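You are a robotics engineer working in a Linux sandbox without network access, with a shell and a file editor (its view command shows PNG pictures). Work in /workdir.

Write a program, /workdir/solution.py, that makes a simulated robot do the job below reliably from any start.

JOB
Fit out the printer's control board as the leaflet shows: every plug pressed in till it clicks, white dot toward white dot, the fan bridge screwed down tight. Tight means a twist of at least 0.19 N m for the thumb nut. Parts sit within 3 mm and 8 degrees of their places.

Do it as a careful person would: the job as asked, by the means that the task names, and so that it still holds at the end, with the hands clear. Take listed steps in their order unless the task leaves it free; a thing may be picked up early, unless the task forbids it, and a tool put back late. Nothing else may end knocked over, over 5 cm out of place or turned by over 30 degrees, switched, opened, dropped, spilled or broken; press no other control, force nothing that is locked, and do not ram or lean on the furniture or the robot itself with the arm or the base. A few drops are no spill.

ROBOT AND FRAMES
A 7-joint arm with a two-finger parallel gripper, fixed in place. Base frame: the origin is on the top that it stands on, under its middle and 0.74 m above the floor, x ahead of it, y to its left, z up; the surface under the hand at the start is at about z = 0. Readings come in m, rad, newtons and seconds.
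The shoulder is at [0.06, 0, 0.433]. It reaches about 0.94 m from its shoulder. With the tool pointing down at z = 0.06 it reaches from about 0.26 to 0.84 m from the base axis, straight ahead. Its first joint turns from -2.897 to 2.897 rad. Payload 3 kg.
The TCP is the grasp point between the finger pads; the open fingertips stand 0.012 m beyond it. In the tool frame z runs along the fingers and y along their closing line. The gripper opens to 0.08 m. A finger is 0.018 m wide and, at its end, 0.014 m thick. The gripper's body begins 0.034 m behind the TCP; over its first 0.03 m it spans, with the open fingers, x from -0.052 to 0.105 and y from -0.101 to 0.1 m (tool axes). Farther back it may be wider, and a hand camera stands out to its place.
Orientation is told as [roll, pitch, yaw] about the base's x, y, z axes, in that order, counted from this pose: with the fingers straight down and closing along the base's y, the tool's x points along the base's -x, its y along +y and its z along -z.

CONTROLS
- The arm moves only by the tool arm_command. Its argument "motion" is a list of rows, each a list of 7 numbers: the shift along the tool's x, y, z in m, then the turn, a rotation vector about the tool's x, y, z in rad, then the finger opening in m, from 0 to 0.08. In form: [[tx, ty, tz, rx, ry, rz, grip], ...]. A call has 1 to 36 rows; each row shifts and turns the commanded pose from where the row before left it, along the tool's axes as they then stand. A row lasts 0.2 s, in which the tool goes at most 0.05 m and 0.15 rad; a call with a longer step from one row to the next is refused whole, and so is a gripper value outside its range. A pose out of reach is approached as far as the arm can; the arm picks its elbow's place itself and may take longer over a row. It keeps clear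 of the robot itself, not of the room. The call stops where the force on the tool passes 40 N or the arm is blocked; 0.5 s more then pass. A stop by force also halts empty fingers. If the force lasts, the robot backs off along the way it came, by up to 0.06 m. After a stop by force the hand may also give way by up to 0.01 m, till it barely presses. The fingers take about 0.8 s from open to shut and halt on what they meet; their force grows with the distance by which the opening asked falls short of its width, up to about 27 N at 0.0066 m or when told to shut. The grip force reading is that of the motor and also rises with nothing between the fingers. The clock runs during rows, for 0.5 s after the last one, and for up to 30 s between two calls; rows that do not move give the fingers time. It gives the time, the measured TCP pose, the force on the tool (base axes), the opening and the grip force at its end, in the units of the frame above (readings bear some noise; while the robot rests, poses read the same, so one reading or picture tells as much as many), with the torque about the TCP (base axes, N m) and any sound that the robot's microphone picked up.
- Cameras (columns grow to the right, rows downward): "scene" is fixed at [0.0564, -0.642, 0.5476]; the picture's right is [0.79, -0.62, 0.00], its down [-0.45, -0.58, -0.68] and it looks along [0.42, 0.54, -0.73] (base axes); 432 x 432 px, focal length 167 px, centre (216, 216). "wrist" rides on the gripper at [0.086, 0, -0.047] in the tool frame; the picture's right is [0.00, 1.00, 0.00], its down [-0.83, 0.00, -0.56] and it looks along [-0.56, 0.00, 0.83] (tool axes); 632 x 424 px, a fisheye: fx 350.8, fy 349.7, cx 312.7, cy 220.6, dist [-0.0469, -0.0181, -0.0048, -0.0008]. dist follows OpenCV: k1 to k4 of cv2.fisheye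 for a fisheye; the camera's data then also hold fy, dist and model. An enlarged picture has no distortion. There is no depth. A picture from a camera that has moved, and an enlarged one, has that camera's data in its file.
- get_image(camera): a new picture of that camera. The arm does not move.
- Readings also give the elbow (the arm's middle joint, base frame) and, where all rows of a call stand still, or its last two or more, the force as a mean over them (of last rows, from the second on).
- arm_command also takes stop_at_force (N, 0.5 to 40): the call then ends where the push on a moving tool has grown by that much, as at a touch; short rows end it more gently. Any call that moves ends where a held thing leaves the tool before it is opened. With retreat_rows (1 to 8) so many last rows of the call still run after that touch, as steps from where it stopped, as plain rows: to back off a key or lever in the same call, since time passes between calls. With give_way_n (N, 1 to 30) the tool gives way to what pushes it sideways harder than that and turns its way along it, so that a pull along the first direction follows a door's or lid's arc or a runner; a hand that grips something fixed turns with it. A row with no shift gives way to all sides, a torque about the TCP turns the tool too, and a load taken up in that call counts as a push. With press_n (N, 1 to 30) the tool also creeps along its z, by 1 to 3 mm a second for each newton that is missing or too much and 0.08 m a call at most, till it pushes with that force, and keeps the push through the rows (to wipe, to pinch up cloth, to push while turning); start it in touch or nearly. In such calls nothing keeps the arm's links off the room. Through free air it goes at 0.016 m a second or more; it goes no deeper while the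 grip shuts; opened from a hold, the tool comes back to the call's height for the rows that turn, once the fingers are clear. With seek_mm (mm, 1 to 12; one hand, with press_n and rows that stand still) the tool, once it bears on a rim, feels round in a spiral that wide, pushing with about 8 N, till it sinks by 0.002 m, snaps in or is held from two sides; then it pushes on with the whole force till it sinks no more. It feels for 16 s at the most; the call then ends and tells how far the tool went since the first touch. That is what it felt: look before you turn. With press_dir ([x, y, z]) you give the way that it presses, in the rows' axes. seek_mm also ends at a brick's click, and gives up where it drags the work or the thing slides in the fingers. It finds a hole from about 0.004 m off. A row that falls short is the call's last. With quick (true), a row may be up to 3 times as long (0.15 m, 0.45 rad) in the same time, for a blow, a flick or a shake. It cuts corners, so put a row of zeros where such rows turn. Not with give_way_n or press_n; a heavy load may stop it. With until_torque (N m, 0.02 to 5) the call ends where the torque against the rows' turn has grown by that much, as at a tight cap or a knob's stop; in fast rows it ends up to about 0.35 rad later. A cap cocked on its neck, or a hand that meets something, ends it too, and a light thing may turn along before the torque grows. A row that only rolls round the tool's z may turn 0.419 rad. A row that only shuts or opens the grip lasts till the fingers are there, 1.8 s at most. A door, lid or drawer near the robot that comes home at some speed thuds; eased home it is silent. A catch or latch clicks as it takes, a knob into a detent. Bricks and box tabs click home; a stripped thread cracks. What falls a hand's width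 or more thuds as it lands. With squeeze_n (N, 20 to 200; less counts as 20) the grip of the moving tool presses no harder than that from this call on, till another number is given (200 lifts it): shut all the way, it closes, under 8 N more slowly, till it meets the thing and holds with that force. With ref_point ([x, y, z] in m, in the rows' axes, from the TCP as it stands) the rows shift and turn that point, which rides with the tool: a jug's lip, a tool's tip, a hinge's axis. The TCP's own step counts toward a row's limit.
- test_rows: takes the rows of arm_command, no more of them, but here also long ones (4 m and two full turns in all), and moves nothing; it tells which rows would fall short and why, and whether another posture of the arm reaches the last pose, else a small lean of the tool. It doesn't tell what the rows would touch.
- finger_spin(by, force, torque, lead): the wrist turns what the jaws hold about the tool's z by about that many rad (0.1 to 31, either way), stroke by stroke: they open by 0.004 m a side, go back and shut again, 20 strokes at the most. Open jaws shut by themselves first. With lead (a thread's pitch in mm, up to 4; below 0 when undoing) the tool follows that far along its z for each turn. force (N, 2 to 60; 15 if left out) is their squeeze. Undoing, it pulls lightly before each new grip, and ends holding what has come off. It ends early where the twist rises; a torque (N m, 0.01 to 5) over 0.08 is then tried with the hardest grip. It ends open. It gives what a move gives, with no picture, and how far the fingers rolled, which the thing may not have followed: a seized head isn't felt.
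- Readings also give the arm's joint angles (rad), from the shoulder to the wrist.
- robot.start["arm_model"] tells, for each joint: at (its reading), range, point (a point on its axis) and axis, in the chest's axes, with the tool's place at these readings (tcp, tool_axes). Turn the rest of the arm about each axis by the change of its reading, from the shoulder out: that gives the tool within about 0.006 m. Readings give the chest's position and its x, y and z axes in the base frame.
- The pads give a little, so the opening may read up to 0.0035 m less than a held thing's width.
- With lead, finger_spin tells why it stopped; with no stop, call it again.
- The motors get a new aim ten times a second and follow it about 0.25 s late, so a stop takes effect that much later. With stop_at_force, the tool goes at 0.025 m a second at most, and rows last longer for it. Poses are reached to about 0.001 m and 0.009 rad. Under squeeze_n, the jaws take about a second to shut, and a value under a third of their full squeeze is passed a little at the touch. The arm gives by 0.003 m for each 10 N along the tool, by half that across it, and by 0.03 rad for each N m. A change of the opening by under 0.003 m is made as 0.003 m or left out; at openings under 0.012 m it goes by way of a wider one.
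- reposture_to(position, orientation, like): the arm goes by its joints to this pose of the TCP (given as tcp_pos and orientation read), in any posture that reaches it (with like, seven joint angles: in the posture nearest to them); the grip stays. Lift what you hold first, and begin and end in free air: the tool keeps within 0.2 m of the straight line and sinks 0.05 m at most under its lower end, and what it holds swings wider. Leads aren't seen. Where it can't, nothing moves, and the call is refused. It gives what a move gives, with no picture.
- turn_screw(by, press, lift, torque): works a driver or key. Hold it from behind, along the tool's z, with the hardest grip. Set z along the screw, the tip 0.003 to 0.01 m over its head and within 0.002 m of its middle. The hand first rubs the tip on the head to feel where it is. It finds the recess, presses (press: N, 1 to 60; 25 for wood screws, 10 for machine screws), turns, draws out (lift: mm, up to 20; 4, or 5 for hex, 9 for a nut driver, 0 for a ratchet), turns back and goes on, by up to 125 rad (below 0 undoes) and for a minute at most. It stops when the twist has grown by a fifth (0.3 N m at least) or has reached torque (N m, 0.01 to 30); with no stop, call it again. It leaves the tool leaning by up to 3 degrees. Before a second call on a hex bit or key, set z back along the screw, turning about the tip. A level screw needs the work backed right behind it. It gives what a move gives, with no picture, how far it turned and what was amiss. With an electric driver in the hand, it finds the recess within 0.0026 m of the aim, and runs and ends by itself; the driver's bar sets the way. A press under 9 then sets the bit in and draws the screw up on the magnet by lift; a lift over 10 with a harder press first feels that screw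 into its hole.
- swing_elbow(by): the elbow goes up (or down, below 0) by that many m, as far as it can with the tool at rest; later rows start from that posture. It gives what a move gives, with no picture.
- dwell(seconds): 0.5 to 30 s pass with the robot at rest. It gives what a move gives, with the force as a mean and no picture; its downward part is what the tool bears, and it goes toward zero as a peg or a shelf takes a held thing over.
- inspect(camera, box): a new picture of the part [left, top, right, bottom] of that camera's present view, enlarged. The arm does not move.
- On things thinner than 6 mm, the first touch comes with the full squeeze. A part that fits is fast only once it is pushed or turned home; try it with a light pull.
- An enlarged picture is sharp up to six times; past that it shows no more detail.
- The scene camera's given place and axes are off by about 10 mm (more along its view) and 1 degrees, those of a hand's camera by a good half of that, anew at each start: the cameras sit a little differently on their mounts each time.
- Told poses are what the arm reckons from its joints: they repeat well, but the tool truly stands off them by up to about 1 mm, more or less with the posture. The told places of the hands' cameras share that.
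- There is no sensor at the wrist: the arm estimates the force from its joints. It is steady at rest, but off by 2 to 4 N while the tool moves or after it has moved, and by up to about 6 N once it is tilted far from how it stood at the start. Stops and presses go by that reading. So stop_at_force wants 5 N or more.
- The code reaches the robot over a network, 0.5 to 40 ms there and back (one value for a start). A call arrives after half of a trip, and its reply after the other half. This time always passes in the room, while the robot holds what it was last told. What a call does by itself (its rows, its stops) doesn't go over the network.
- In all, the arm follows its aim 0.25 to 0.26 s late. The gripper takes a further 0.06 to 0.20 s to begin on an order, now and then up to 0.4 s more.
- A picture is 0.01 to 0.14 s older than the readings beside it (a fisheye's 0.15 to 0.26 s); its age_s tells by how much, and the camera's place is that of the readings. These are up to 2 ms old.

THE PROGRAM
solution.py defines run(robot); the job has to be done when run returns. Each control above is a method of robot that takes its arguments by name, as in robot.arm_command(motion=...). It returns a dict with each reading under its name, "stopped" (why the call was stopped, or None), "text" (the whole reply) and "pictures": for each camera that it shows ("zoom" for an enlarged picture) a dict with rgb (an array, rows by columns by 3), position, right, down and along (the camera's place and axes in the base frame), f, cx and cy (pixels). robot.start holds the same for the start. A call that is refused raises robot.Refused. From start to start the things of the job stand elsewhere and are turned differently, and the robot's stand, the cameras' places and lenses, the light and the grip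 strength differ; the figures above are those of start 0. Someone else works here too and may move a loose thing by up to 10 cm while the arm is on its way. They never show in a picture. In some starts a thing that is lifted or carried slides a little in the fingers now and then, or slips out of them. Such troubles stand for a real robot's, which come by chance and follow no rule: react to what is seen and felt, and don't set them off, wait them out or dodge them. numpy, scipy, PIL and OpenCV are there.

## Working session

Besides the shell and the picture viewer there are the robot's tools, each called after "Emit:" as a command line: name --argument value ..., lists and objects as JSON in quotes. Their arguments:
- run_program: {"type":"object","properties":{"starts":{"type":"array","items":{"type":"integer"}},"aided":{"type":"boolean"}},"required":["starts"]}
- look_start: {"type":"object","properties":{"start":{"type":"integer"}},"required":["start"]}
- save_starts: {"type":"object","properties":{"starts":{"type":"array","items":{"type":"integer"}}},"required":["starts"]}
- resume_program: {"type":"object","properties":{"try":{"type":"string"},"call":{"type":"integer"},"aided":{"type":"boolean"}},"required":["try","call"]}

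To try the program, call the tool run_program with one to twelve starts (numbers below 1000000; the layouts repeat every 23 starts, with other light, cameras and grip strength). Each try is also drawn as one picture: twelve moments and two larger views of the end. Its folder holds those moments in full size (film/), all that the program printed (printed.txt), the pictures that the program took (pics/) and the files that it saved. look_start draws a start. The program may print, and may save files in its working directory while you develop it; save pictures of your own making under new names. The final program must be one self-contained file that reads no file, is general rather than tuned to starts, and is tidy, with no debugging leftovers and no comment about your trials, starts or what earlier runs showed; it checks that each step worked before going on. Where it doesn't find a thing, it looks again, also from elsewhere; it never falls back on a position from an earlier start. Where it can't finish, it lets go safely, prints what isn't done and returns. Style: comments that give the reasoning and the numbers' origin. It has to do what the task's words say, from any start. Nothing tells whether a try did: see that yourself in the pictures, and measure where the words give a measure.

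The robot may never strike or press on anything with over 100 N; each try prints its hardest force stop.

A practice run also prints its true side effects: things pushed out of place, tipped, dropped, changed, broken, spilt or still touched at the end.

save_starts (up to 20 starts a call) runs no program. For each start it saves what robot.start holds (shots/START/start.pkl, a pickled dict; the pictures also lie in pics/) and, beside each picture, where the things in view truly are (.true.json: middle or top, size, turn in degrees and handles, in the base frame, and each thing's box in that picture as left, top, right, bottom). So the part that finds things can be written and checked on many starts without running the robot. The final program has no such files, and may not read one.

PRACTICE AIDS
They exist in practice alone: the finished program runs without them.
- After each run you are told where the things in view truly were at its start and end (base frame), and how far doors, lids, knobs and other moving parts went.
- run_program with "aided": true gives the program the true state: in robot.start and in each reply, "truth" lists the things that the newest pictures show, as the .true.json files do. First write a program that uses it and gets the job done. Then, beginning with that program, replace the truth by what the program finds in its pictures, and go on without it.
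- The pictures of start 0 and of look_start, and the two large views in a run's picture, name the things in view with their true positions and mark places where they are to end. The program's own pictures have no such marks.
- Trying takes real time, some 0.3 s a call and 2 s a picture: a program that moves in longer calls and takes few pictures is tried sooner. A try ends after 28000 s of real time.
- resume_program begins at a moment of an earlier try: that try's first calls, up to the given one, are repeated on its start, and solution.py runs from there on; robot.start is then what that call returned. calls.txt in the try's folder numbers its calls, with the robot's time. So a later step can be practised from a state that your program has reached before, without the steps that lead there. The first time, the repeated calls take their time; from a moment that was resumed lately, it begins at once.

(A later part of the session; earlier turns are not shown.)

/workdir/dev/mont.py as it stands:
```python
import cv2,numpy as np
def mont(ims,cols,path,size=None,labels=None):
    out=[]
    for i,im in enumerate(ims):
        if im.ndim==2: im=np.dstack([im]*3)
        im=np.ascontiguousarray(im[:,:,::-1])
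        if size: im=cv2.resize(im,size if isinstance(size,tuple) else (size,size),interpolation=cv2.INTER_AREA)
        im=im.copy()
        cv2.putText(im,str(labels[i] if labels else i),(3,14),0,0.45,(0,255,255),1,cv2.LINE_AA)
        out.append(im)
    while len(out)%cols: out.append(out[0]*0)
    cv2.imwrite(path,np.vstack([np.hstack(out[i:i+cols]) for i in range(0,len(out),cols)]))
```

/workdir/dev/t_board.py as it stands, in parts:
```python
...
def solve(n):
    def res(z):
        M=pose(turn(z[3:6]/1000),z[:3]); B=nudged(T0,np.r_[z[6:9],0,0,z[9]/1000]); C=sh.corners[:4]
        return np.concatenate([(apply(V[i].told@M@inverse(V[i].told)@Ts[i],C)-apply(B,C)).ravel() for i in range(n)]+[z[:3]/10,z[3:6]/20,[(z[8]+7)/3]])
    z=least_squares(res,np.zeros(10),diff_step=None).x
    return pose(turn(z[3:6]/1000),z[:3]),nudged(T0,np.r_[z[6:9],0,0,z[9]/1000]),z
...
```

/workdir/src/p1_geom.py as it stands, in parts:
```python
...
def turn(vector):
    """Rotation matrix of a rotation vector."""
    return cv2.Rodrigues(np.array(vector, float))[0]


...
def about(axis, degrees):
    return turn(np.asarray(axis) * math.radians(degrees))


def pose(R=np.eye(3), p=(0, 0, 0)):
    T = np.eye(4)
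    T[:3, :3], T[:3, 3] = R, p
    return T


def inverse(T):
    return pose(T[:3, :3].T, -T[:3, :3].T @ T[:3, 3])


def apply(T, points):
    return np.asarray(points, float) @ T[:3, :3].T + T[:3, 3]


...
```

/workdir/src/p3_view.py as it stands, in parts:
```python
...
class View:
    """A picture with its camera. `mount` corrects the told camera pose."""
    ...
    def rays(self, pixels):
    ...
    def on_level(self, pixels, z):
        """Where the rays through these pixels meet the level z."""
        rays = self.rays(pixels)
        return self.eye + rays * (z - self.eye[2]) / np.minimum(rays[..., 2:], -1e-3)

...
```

```bash
cd /workdir; cat /tmp/top.txt; cat runs/008_start0/printed.txt | cut -c1-190
```

```text
top - 08:45:35 up 44 min,  0 users,  load average: 0.08, 0.10, 0.04
Tasks: 83 total, 1 running, 82 sleep, 0 d-sleep, 0 stopped, 0 zombie
%Cpu(s):  0.0 us,  2.4 sy,  0.0 ni, 97.6 id,  0.0 wa,  0.0 hi,  0.0 si,  0.0 st 
MiB Mem :   3984.7 total,   3574.5 free,    351.1 used,    276.5 buff/cache     
MiB Swap:      0.0 total,      0.0 free,      0.0 used.   3633.7 avail Mem 

  PID USER      PR  NI    VIRT    RES    SHR S  %CPU  %MEM     TIME+ COMMAND
    1 root      10 -10   66604  14232   9968 S   0.0   0.3   0:06.29 process_a+
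    2 root      20   0       0      0      0 S   0.0   0.0   0:00.00 kthreadd
    3 root      20   0       0      0      0 S   0.0   0.0   0:00.00 pool_work+
    4 root       0 -20       0      0      0 I   0.0   0.0   0:00.00 kworker/R+
    5 root       0 -20       0      0      0 I   0.0   0.0   0:00.00 kworker/R+
rep dt 2.2 real 0.9 move 1.11 dq [-0.05  0.    0.05  0.    0.01  0.   -0.01] [0.13 0.01 0.25 0.51 0.29 0.2 ] None
t: 2.2
tcp_pos: [0.2715, -0.187, 0.3332]
orientation: [0.0, 0.594, -1.047]
contact_force: [-0.4, -2.2, -0.7]
wrist_torque: [0.42, -0.22, -0.21]
width: 0.08
finger_force: 0.1
joint angles: [-0.817, -0.298, 0.005, 2.634, 0.133, 1.389, 0.169]
elbow: [0.0509, 0.0112, 0.7589]
chest position: [-0.0, -0.0001, 0.4331]
chest axes: [[1.0, 0.0, 0.0], [0.0, 1.0, 0.0], [0.0, 0.0, 1.0]]
rep dt 2.1 real 0.8 move 0.76 dq [ 0.19  0.   -0.2  -0.    0.01  0.   -0.01] [-0.6   0.03 -0.35  5.59  2.49  3.48] None
rep dt 2.5 real 1.0 move 1.23 dq [ 0.01 -0.   -0.01  0.   -0.01 -0.   -0.  ] [ 0.15 -0.15 -0.04 -1.04 -1.52  4.45] None
rep dt 2.2 real 0.8 move 1.08 dq [-0.04 -0.    0.04 -0.    0.01  0.   -0.01] [ 0.13  0.1   0.45  0.   -0.41  2.  ] None
rep dt 2.6 real 1.0 move 1.11 dq [ 0.07 -0.   -0.07  0.    0.01 -0.   -0.01] [-0.29  0.09 -0.13  0.21 -3.15 -0.63] None
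rep dt 2.8 real 1.1 move 1.28 dq [-0.01 -0.    0.01  0.   -0.   -0.01  0.  ] [-0.27  0.2  -0.17  1.29 -3.66  0.47] None
refused it found no way there; nothing moved
refused it found no way there; nothing moved
rep dt 2.4 real 0.9 move 1.12 dq [-0.01  0.    0.01 -0.   -0.    0.   -0.01] [-0.34 -0.44  0.08  2.04  1.95  2.58] None
rep dt 2.6 real 1.0 move 1.25 dq [ 0.32 -0.   -0.32  0.    0.01 -0.   -0.01] [-0.03 -0.07 -0.6   0.    0.   -1.6 ] None
rep dt 3.7 real 1.4 move 1.81 dq [-0.01 -0.    0.01  0.01 -0.01 -0.01  0.01] [-0.34  0.34 -0.22 -1.46 -1.46 -3.6 ] None
rep dt 2.0 real 0.8 move 0.85 dq [ 0.   -0.   -0.    0.    0.01 -0.   -0.01] [-0.39  0.    0.2   0.01 -3.    5.  ] None
rep dt 2.0 real 0.7 move 0.93 dq [ 0.01  0.   -0.02 -0.    0.02  0.01 -0.01] [ 0.01  0.09 -0.27  1.11  3.89 -1.95] None
rep dt 2.5 real 1.0 move 1.31 dq [-0.01 -0.    0.01  0.   -0.01 -0.01  0.01] [-0.5  -0.27 -0.29 -2.82 -0.7  -4.31] None
rep dt 3.4 real 1.3 move 1.99 dq [ 0.02  0.   -0.03 -0.    0.03  0.   -0.02] [ 0.01  0.64 -0.19  3.04  1.55  0.18] None
rep dt 1.8 real 0.7 move 0.78 dq [-0.   -0.    0.01 -0.    0.   -0.   -0.  ] [ 0.01 -0.11  0.63  0.34 -3.83 -1.08] None
rep dt 2.5 real 1.0 move 1.32 dq [ 0.  0. -0. -0. -0.  0.  0.] [-0.3   0.33 -0.39  1.24  4.08  0.98] None
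rep dt 3.5 real 1.3 move 2.04 dq [ 0.02 -0.   -0.02  0.    0.03 -0.   -0.01] [-0.39  0.14 -0.09  0.26  0.05 -3.74] None
rep dt 2.0 real 0.8 move 0.87 dq [-0. -0.  0.  0. -0.  0.  0.] [-0.3  -0.2   0.3   0.    0.   -5.27] None
  cmd [0. 0. 0.] moved [0.  0.  0.1] [ 199.7 -560.2  120.2] dt 0.7 [0.5, 0.9, 0.6] 0.08 None
  cmd [0. 0. 0.] moved [-0.03  0.09 -0.  ] [ 199.8 -560.2  120.2] dt 0.7 [0.6, 0.9, 0.5] 0.08 None
  cmd [0. 0. 0.] moved [0. 0. 0.] [ 199.8 -560.2  120.2] dt 0.8 [0.7, 0.9, 0.6] 0.08 None
  cmd [0. 0. 0.] moved [0. 0. 0.] [ 199.8 -560.2  120.2] dt 0.7 [0.7, 0.8, 0.7] 0.08 None
  cmd [0.3 0.  0. ] moved [0. 0. 0.] [ 199.8 -560.2  120.2] dt 0.7 [0.5, 0.8, 0.7] 0.08 None
  cmd [0.3 0.  0. ] moved [0. 0. 0.] [ 199.8 -560.2  120.2] dt 0.7 [0.5, 1.0, 0.6] 0.08 None
  cmd [0.3 0.  0. ] moved [ 0.61  0.96 -0.1 ] [ 200.5 -559.3  120.3] dt 0.8 [-0.1, 0.4, 0.5] 0.08 None
  cmd [0.3 0.  0. ] moved [ 0.81 -0.77 -0.1 ] [ 199.5 -558.8  120.4] dt 0.7 [0.1, 0.2, 0.1] 0.08 None
  cmd [ 0.  -0.3  0. ] moved [-0.03  0.09 -0.  ] [ 199.6 -558.8  120.4] dt 0.7 [0.4, 0.5, 0.1] 0.08 None
  cmd [ 0.  -0.3  0. ] moved [0. 0. 0.] [ 199.6 -558.8  120.4] dt 0.7 [0.3, 0.4, 0.2] 0.08 None
  cmd [ 0.  -0.3  0. ] moved [-0.68 -0.77  0.3 ] [ 199.1 -559.7  120.1] dt 0.7 [-0.1, 0.1, 0.7] 0.08 None
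  cmd [0. 0. 0.] moved [0.06 0.13 0.1 ] [ 199.2 -559.6  120. ] dt 1.2 [-0.4, -0.9, 0.9] 0.0499 None
  cmd [0. 0. 0.] moved [0. 0. 0.] [ 199.2 -559.6  120. ] dt 0.9 [-0.5, -1.2, 0.7] 0.025 None
  cmd [0. 0. 0.] moved [0. 0. 0.] [ 199.2 -559.6  120. ] dt 0.9 [-0.4, -0.9, 0.9] 0.012 None
  cmd [0. 0. 0.] moved [ 0.03 -0.09  0.1 ] [ 199.1 -559.6  119.9] dt 1.0 [-0.4, -1.1, 0.8] 0.0 None
rep dt 1.0 real 0.4 move 0.24 dq [-0.  0.  0. -0.  0.  0. -0.] [-0.2 -0.7 -0.4 -0.  -2.  -2.2] None
  cmd [ 0.   -0.08 40.  ] moved [ 1.1  -0.08 39.4 ] [ 129.8 -539.6   20.2] dt 1.0 [0.7, -0.7, 1.1] 0.02 None
  cmd [ 0.   -0.02 12.  ] moved [-0.62  0.19  7.9 ] [ 130.  -540.2   12.3] dt 4.4 [0.0, 0.0, 1.6] 0.02 stopped in row 20: the force on the tool changed by as much as was asked; the commanded
t: 61.1
tcp_pos: [0.13, -0.5402, 0.0123]
orientation: [0.0, 0.0, -1.573]
contact_force: [0.0, 0.0, 1.6]
wrist_torque: [0.36, 0.04, 0.09]
width: 0.02
finger_force: 0.0
joint angles: [-1.449, 0.86, 0.00
  cmd [0. 0. 0.] moved [-0.  -0.1  0. ] [ 129.9 -540.2   12.3] dt 1.2 [-0.2, -0.2, 1.4] 0.02 None
  cmd [ 0.  -0.   0.5] moved [0.  0.1 0. ] [ 130.  -540.2   12.3] dt 1.3 [-0.5, 0.0, 1.1] 0.02 None
  cmd [ 0.  -0.   0.5] moved [0. 0. 0.] [ 130.  -540.2   12.3] dt 1.3 [-0.2, 0.8, 3.7] 0.02 None
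  cmd [  0.    0.1 -50. ] moved [  0.8  -0.  -49.5] [ 130.  -539.4   61.8] dt 0.9 [-0.6, -2.0, 1.0] 0.02 None
rep dt 1.5 real 0.6 move 0.55 dq [ 0.    0.   -0.01 -0.   -0.04  0.    0.04] [ 0.2  -0.2   0.    2.06 -1.88 -1.52] None
  cmd [13.6  -0.08 37.62] moved [13.45 -0.18 37.78] [ 130.1 -540.4   19.9] dt 0.9 [0.0, -0.1, 0.0] 0.02 None
  cmd [ 4.08 -0.02 11.28] moved [1.98 0.09 4.6 ] [ 130.2 -540.1   14.9] dt 3.5 [-0.3, -0.9, -0.7] 0.02 stopped in row 15: the force on the tool changed by as much as was asked; the commanded
t: 71.7
tcp_pos: [0.1302, -0.5401, 0.0149]
orientation: [0.002, -0.347, -1.573]
contact_force: [-0.3, -0.9, -0.7]
wrist_torque: [0.12, 0.09, 0.38]
width: 0.02
finger_force: 0.1
joint angles: [-1.346, 
  cmd [0. 0. 0.] moved [0. 0. 0.] [ 130.2 -540.1   14.9] dt 1.1 [0.0, -0.7, -0.7] 0.02 None
  cmd [ 0.17 -0.    0.47] moved [-0.09  0.    0.03] [ 130.2 -540.2   14.9] dt 1.3 [-0.3, -0.7, -0.6] 0.02 None
  cmd [ 0.17 -0.    0.47] moved [ 0.03 -0.    0.09] [ 130.2 -540.2   14.8] dt 1.3 [-0.2, 0.2, 1.8] 0.02 None
  cmd [-17.     0.09 -47.02] moved [-16.3    0.2  -46.53] [ 130.4 -539.7   64.1] dt 0.9 [-1.0, -1.1, -1.2] 0.02 None
rep dt 2.8 real 1.3 move 2.81 dq [-0.27 -0.49  0.48  0.21 -1.38 -0.53  0.56] [ 17.3  157.6  -39.1  679.41 440.58 176.72] the force on the tool passed its limit at 58 N (the readings are from
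  cmd [ 1.4  13.41 37.66] moved [-0.52  1.5  -0.3 ] [ 148.9 -382.4   20.7] dt 0.9 [0.1, -2.5, 1.3] 0.02 stopped in row 2: the force on the tool passed its limit at 64 N (the readings are fro
  cmd [ 0.42  4.02 11.3 ] moved [-0.05  0.37  0.51] [ 149.1 -382.4   20.1] dt 0.6 [-0.8, -1.5, 1.2] 0.02 stopped in row 1: the force on the tool changed by as much as was asked; the commande
t: 80.6
tcp_pos: [0.1491, -0.3824, 0.0201]
orientation: [-0.332, -0.033, -1.234]
contact_force: [-0.8, -1.5, 1.2]
wrist_torque: [0.4, -0.24, -0.14]
width: 0.02
finger_force: 0.1
joint angles: [-0.391,
  cmd [0. 0. 0.] moved [ 0.09 -0.   -0.11] [ 149.1 -382.3   20.2] dt 1.1 [-2.1, -0.5, 1.0] 0.0198 None
  cmd [0.02 0.17 0.47] moved [0. 0. 0.] [ 149.1 -382.3   20.2] dt 1.3 [-1.6, -0.1, 3.3] 0.0198 None
  cmd [0.02 0.17 0.47] moved [0. 0. 0.] [ 149.1 -382.3   20.2] dt 1.4 [-2.0, -0.4, 3.3] 0.0198 None
  cmd [ -1.75 -16.76 -47.08] moved [ -1.65 -17.1  -45.47] [ 148.1 -382.5   68.8] dt 0.9 [-2.7, -0.9, -1.0] 0.02 None
rep dt 1.9 real 0.8 move 1.2 dq [ 0.61 -0.04 -0.4   0.48  0.65 -0.56 -0.57] [  22.8    92.    -45.4  -288.16  -17.85  238.5 ] the force on the tool passed its limit at 40 N (the readings are
  cmd [-9.35  0.66 38.89] moved [-0.69 -0.48 -0.16] [ 152.5 -448.8   14.6] dt 0.8 [1.0, -1.0, 0.4] 0.02 stopped in row 2: the force on the tool passed its limit at 55 N (the readings are fro
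  cmd [-2.81  0.2  11.67] moved [0.2  0.48 0.46] [ 152.9 -448.4   14.2] dt 1.1 [0.5, -0.5, 0.9] 0.02 stopped in row 3: the force on the tool changed by as much as was asked; the commanded po
t: 89.1
tcp_pos: [0.1529, -0.4484, 0.0142]
orientation: [-0.003, 0.232, -1.332]
contact_force: [0.5, -0.5, 0.9]
wrist_torque: [0.21, 0.04, 0.11]
width: 0.02
finger_force: 0.0
joint angles: [-0.853, 0.
  cmd [0. 0. 0.] moved [0. 0. 0.] [ 152.9 -448.4   14.2] dt 1.1 [0.7, -0.4, 0.9] 0.02 None
  cmd [-0.12  0.01  0.49] moved [0. 0. 0.] [ 152.9 -448.4   14.2] dt 1.3 [0.6, -0.4, 0.8] 0.02 None
  cmd [-0.12  0.01  0.49] moved [-0.02  0.    0.1 ] [ 152.9 -448.4   14.1] dt 1.3 [0.4, 0.4, 3.6] 0.02 None
  cmd [ 11.69  -0.83 -48.61] moved [ 11.71  -0.   -47.89] [ 152.9 -448.    63.4] dt 0.9 [0.1, -1.3, -0.7] 0.02 None
```

```bash
cd /workdir
cd dev; python3 -c "
from lib import *
L=pickle.load(open('../runs/008_start0/log.pkl','rb'))
mont([l['c']['rgb'] for l in L[:4]],2,'../pics/a.jpg')
I=[4,5,8,9,10,11,12,13,14,15,16,18,19,20,21]
mont([L[i]['c']['rgb'] for i in I],5,'../pics/b.jpg',380,I)
"
```

```text
(no output)
```

View /workdir/pics/a.jpg

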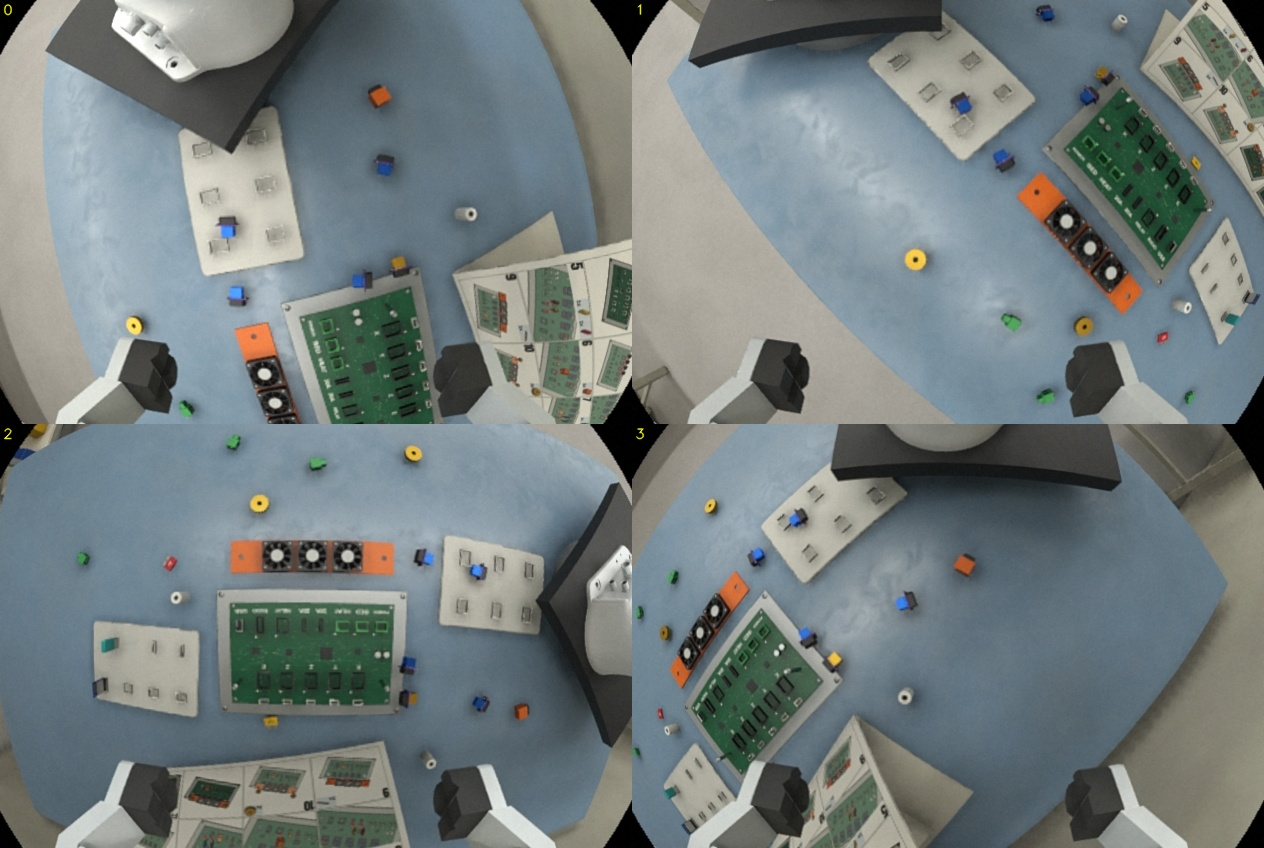

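View /workdir/pics/b.jpg

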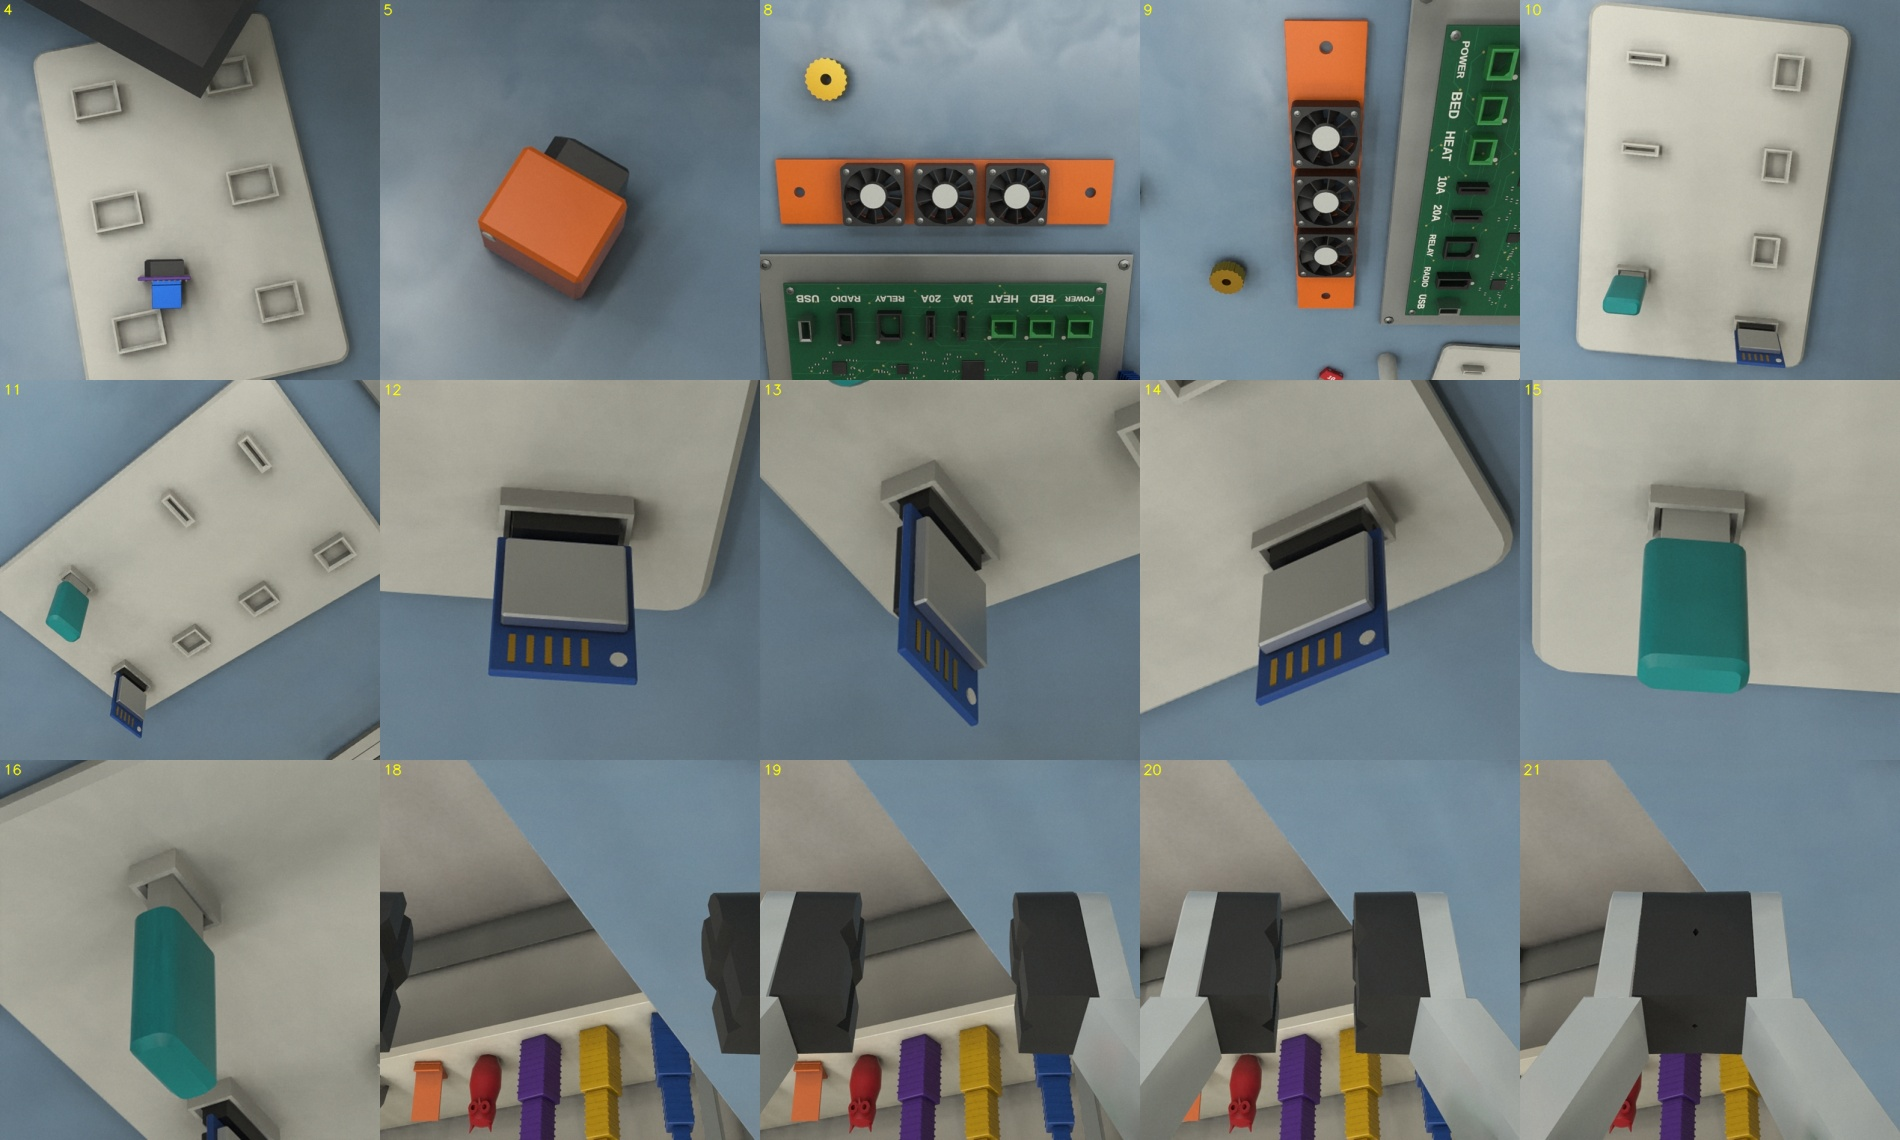

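```bash
cd /workdir/dev; cat >> lib.py <<'EOF'
M0=pose(turn(np.array([2.9,3.2,-6.0])/1000),[1.95,-2.8,4.7])   # mount of start 0
def tri(obs):
    A=np.zeros((3,3)); b=np.zeros(3)
    for v,u in obs:
        d=v.rays(u); P=np.eye(3)-np.outer(d,d); A+=P; b+=P@v.eye
    return np.linalg.solve(A,b)
def load(run): return pickle.load(open(glob.glob(f'/workdir/runs/{run}*/log.pkl')[0],'rb'))
EOF
cat > t_col.py <<'EOF'
from lib import *
V=[View(l['c'],M0) for l in load('008')[:4]]
print('plate top',tri([(V[0],(232,139)),(V[1],(310,13)),(V[3],(199,44))]),'bot',tri([(V[0],(231,151)),(V[1],(310,29)),(V[3],(203,54))]))
print(V[3].on_level((489,56),100),V[0].on_level((45,49),100))
B=inverse(pose(about(Z,-45),[424.5,-283.3,0]))
print('leaflet',apply(B,tri([(V[0],(453,272)),(V[3],(223,292)),(V[2],(384,318))])),apply(B,tri([(V[0],(552,211)),(V[3],(340,369))])))
print('table',apply(B,V[3].on_level([(595,160),(420,410)],0)),apply(B,V[1].on_level([(36,82),(300,420)],0)))
import collections
S=collections.defaultdict(list)
for i in list(range(25))+[46]:
    d=pickle.load(open(f'../shots/{i}/start.pkl','rb')); v=View(d['pictures']['wrist'])
    hsv=cv2.cvtColor(v.rgb.astype('f4')/255,cv2.COLOR_RGB2HSV)
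    t=hsv[(abs(hsv[...,0]-207)<20)&(hsv[...,1]>.15)&(hsv[...,2]>.2)]; S['table'].append(np.median(t,0)); S['table99'].append(np.percentile(t,99,axis=0))
    t=hsv[(abs(hsv[...,0]-145)<25)&(hsv[...,1]>.4)&(hsv[...,2]>.1)]
    if len(t)>3000: S['pcb'].append(np.median(t,0))
    for x in json.load(open(f'../shots/{i}/pics/000_wrist.true.json'))['things']:
        if 'box' not in x: continue
        l,t,r,b=x['box']
        if l<0 or t<0 or r>632 or b>330: continue
        p=hsv[t:b,l:r].reshape(-1,3); ch=p[:,1]*np.sqrt(p[:,2])
        if 'spacer' in x['name']: ch=p[:,2]*(1-p[:,1])
        S[x['name']].append(np.median(p[ch>=np.percentile(ch,90)],0))
for k,a in S.items(): print(k,len(a),*np.percentile(a,[0,10,50,90,100],axis=0).T)
EOF
python3 t_col.py
```

```text
plate top [ 146.49 -124.4   103.22] bot [ 144.96 -130.09   74.98]
[141.08 217.46 100.  ] [-206.49 -127.01  100.  ]
leaflet [-108.92  131.31    0.06] [-144.49  315.85    4.23]
table [[-699.74  426.94    0.  ]
 [-172.29  464.46    0.  ]] [[-684.26 -419.39    0.  ]
 [  32.6  -438.88    0.  ]]
table 26 [192.   198.33 202.97 206.99 219.23] [0.16 0.16 0.21 0.27 0.4 ] [0.4  0.42 0.51 0.6  0.67]
table99 26 [204.71 207.48 213.62 219.08 225.58] [0.21 0.23 0.31 0.55 0.84] [0.49 0.51 0.62 0.74 0.81]
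pcb 20 [135.56 136.33 142.2  146.47 147.69] [0.45 0.46 0.51 0.57 0.59] [0.21 0.22 0.29 0.34 0.36]
fan bridge 15 [18.4  19.29 20.12 21.09 21.46] [0.65 0.66 0.76 0.82 0.84] [0.62 0.63 0.77 0.9  0.93]
white spacer 39 [ 31.76  36.62  53.33  91.35 153.33] [0.03 0.03 0.07 0.14 0.33] [0.01 0.63 0.79 0.87 0.96]
blue motor driver 60 [214.7  216.08 217.5  220.45 245.45] [0.39 0.58 0.77 0.81 0.83] [0.22 0.36 0.49 0.86 1.  ]
gold motor driver 16 [34.58 37.08 40.97 42.68 44.41] [0.45 0.52 0.75 0.82 0.83] [0.4  0.44 0.55 0.79 0.98]
green terminal plug 60 [112.84 122.68 128.89 133.61 172.44] [0.4  0.46 0.53 0.56 0.64] [0.41 0.42 0.56 0.67 0.7 ]
red fuse 22 [  0.     0.67 180.83 358.73 359.39] [0.52 0.59 0.69 0.76 0.78] [0.43 0.49 0.63 0.74 0.79]
yellow fuse 22 [41.76 42.11 44.61 46.46 46.62] [0.54 0.63 0.81 0.85 0.89] [0.56 0.6  0.72 0.84 0.92]
orange relay 17 [18.26 18.95 20.94 22.07 22.28] [0.52 0.66 0.8  0.86 0.87] [0.54 0.6  0.77 0.91 0.97]
teal firmware stick 17 [171.72 172.76 178.03 180.73 180.83] [0.61 0.62 0.67 0.68 0.69] [0.28 0.36 0.42 0.5  0.61]
wireless module 12 [213.33 214.89 217.   221.21 225.52] [0.29 0.32 0.37 0.42 0.47] [0.26 0.29 0.39 0.45 0.47]
thumb nut 3 [38.6  39.7  44.1  49.51 50.86] [0.52 0.56 0.72 0.79 0.81] [0.46 0.51 0.73 0.91 0.95]
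```

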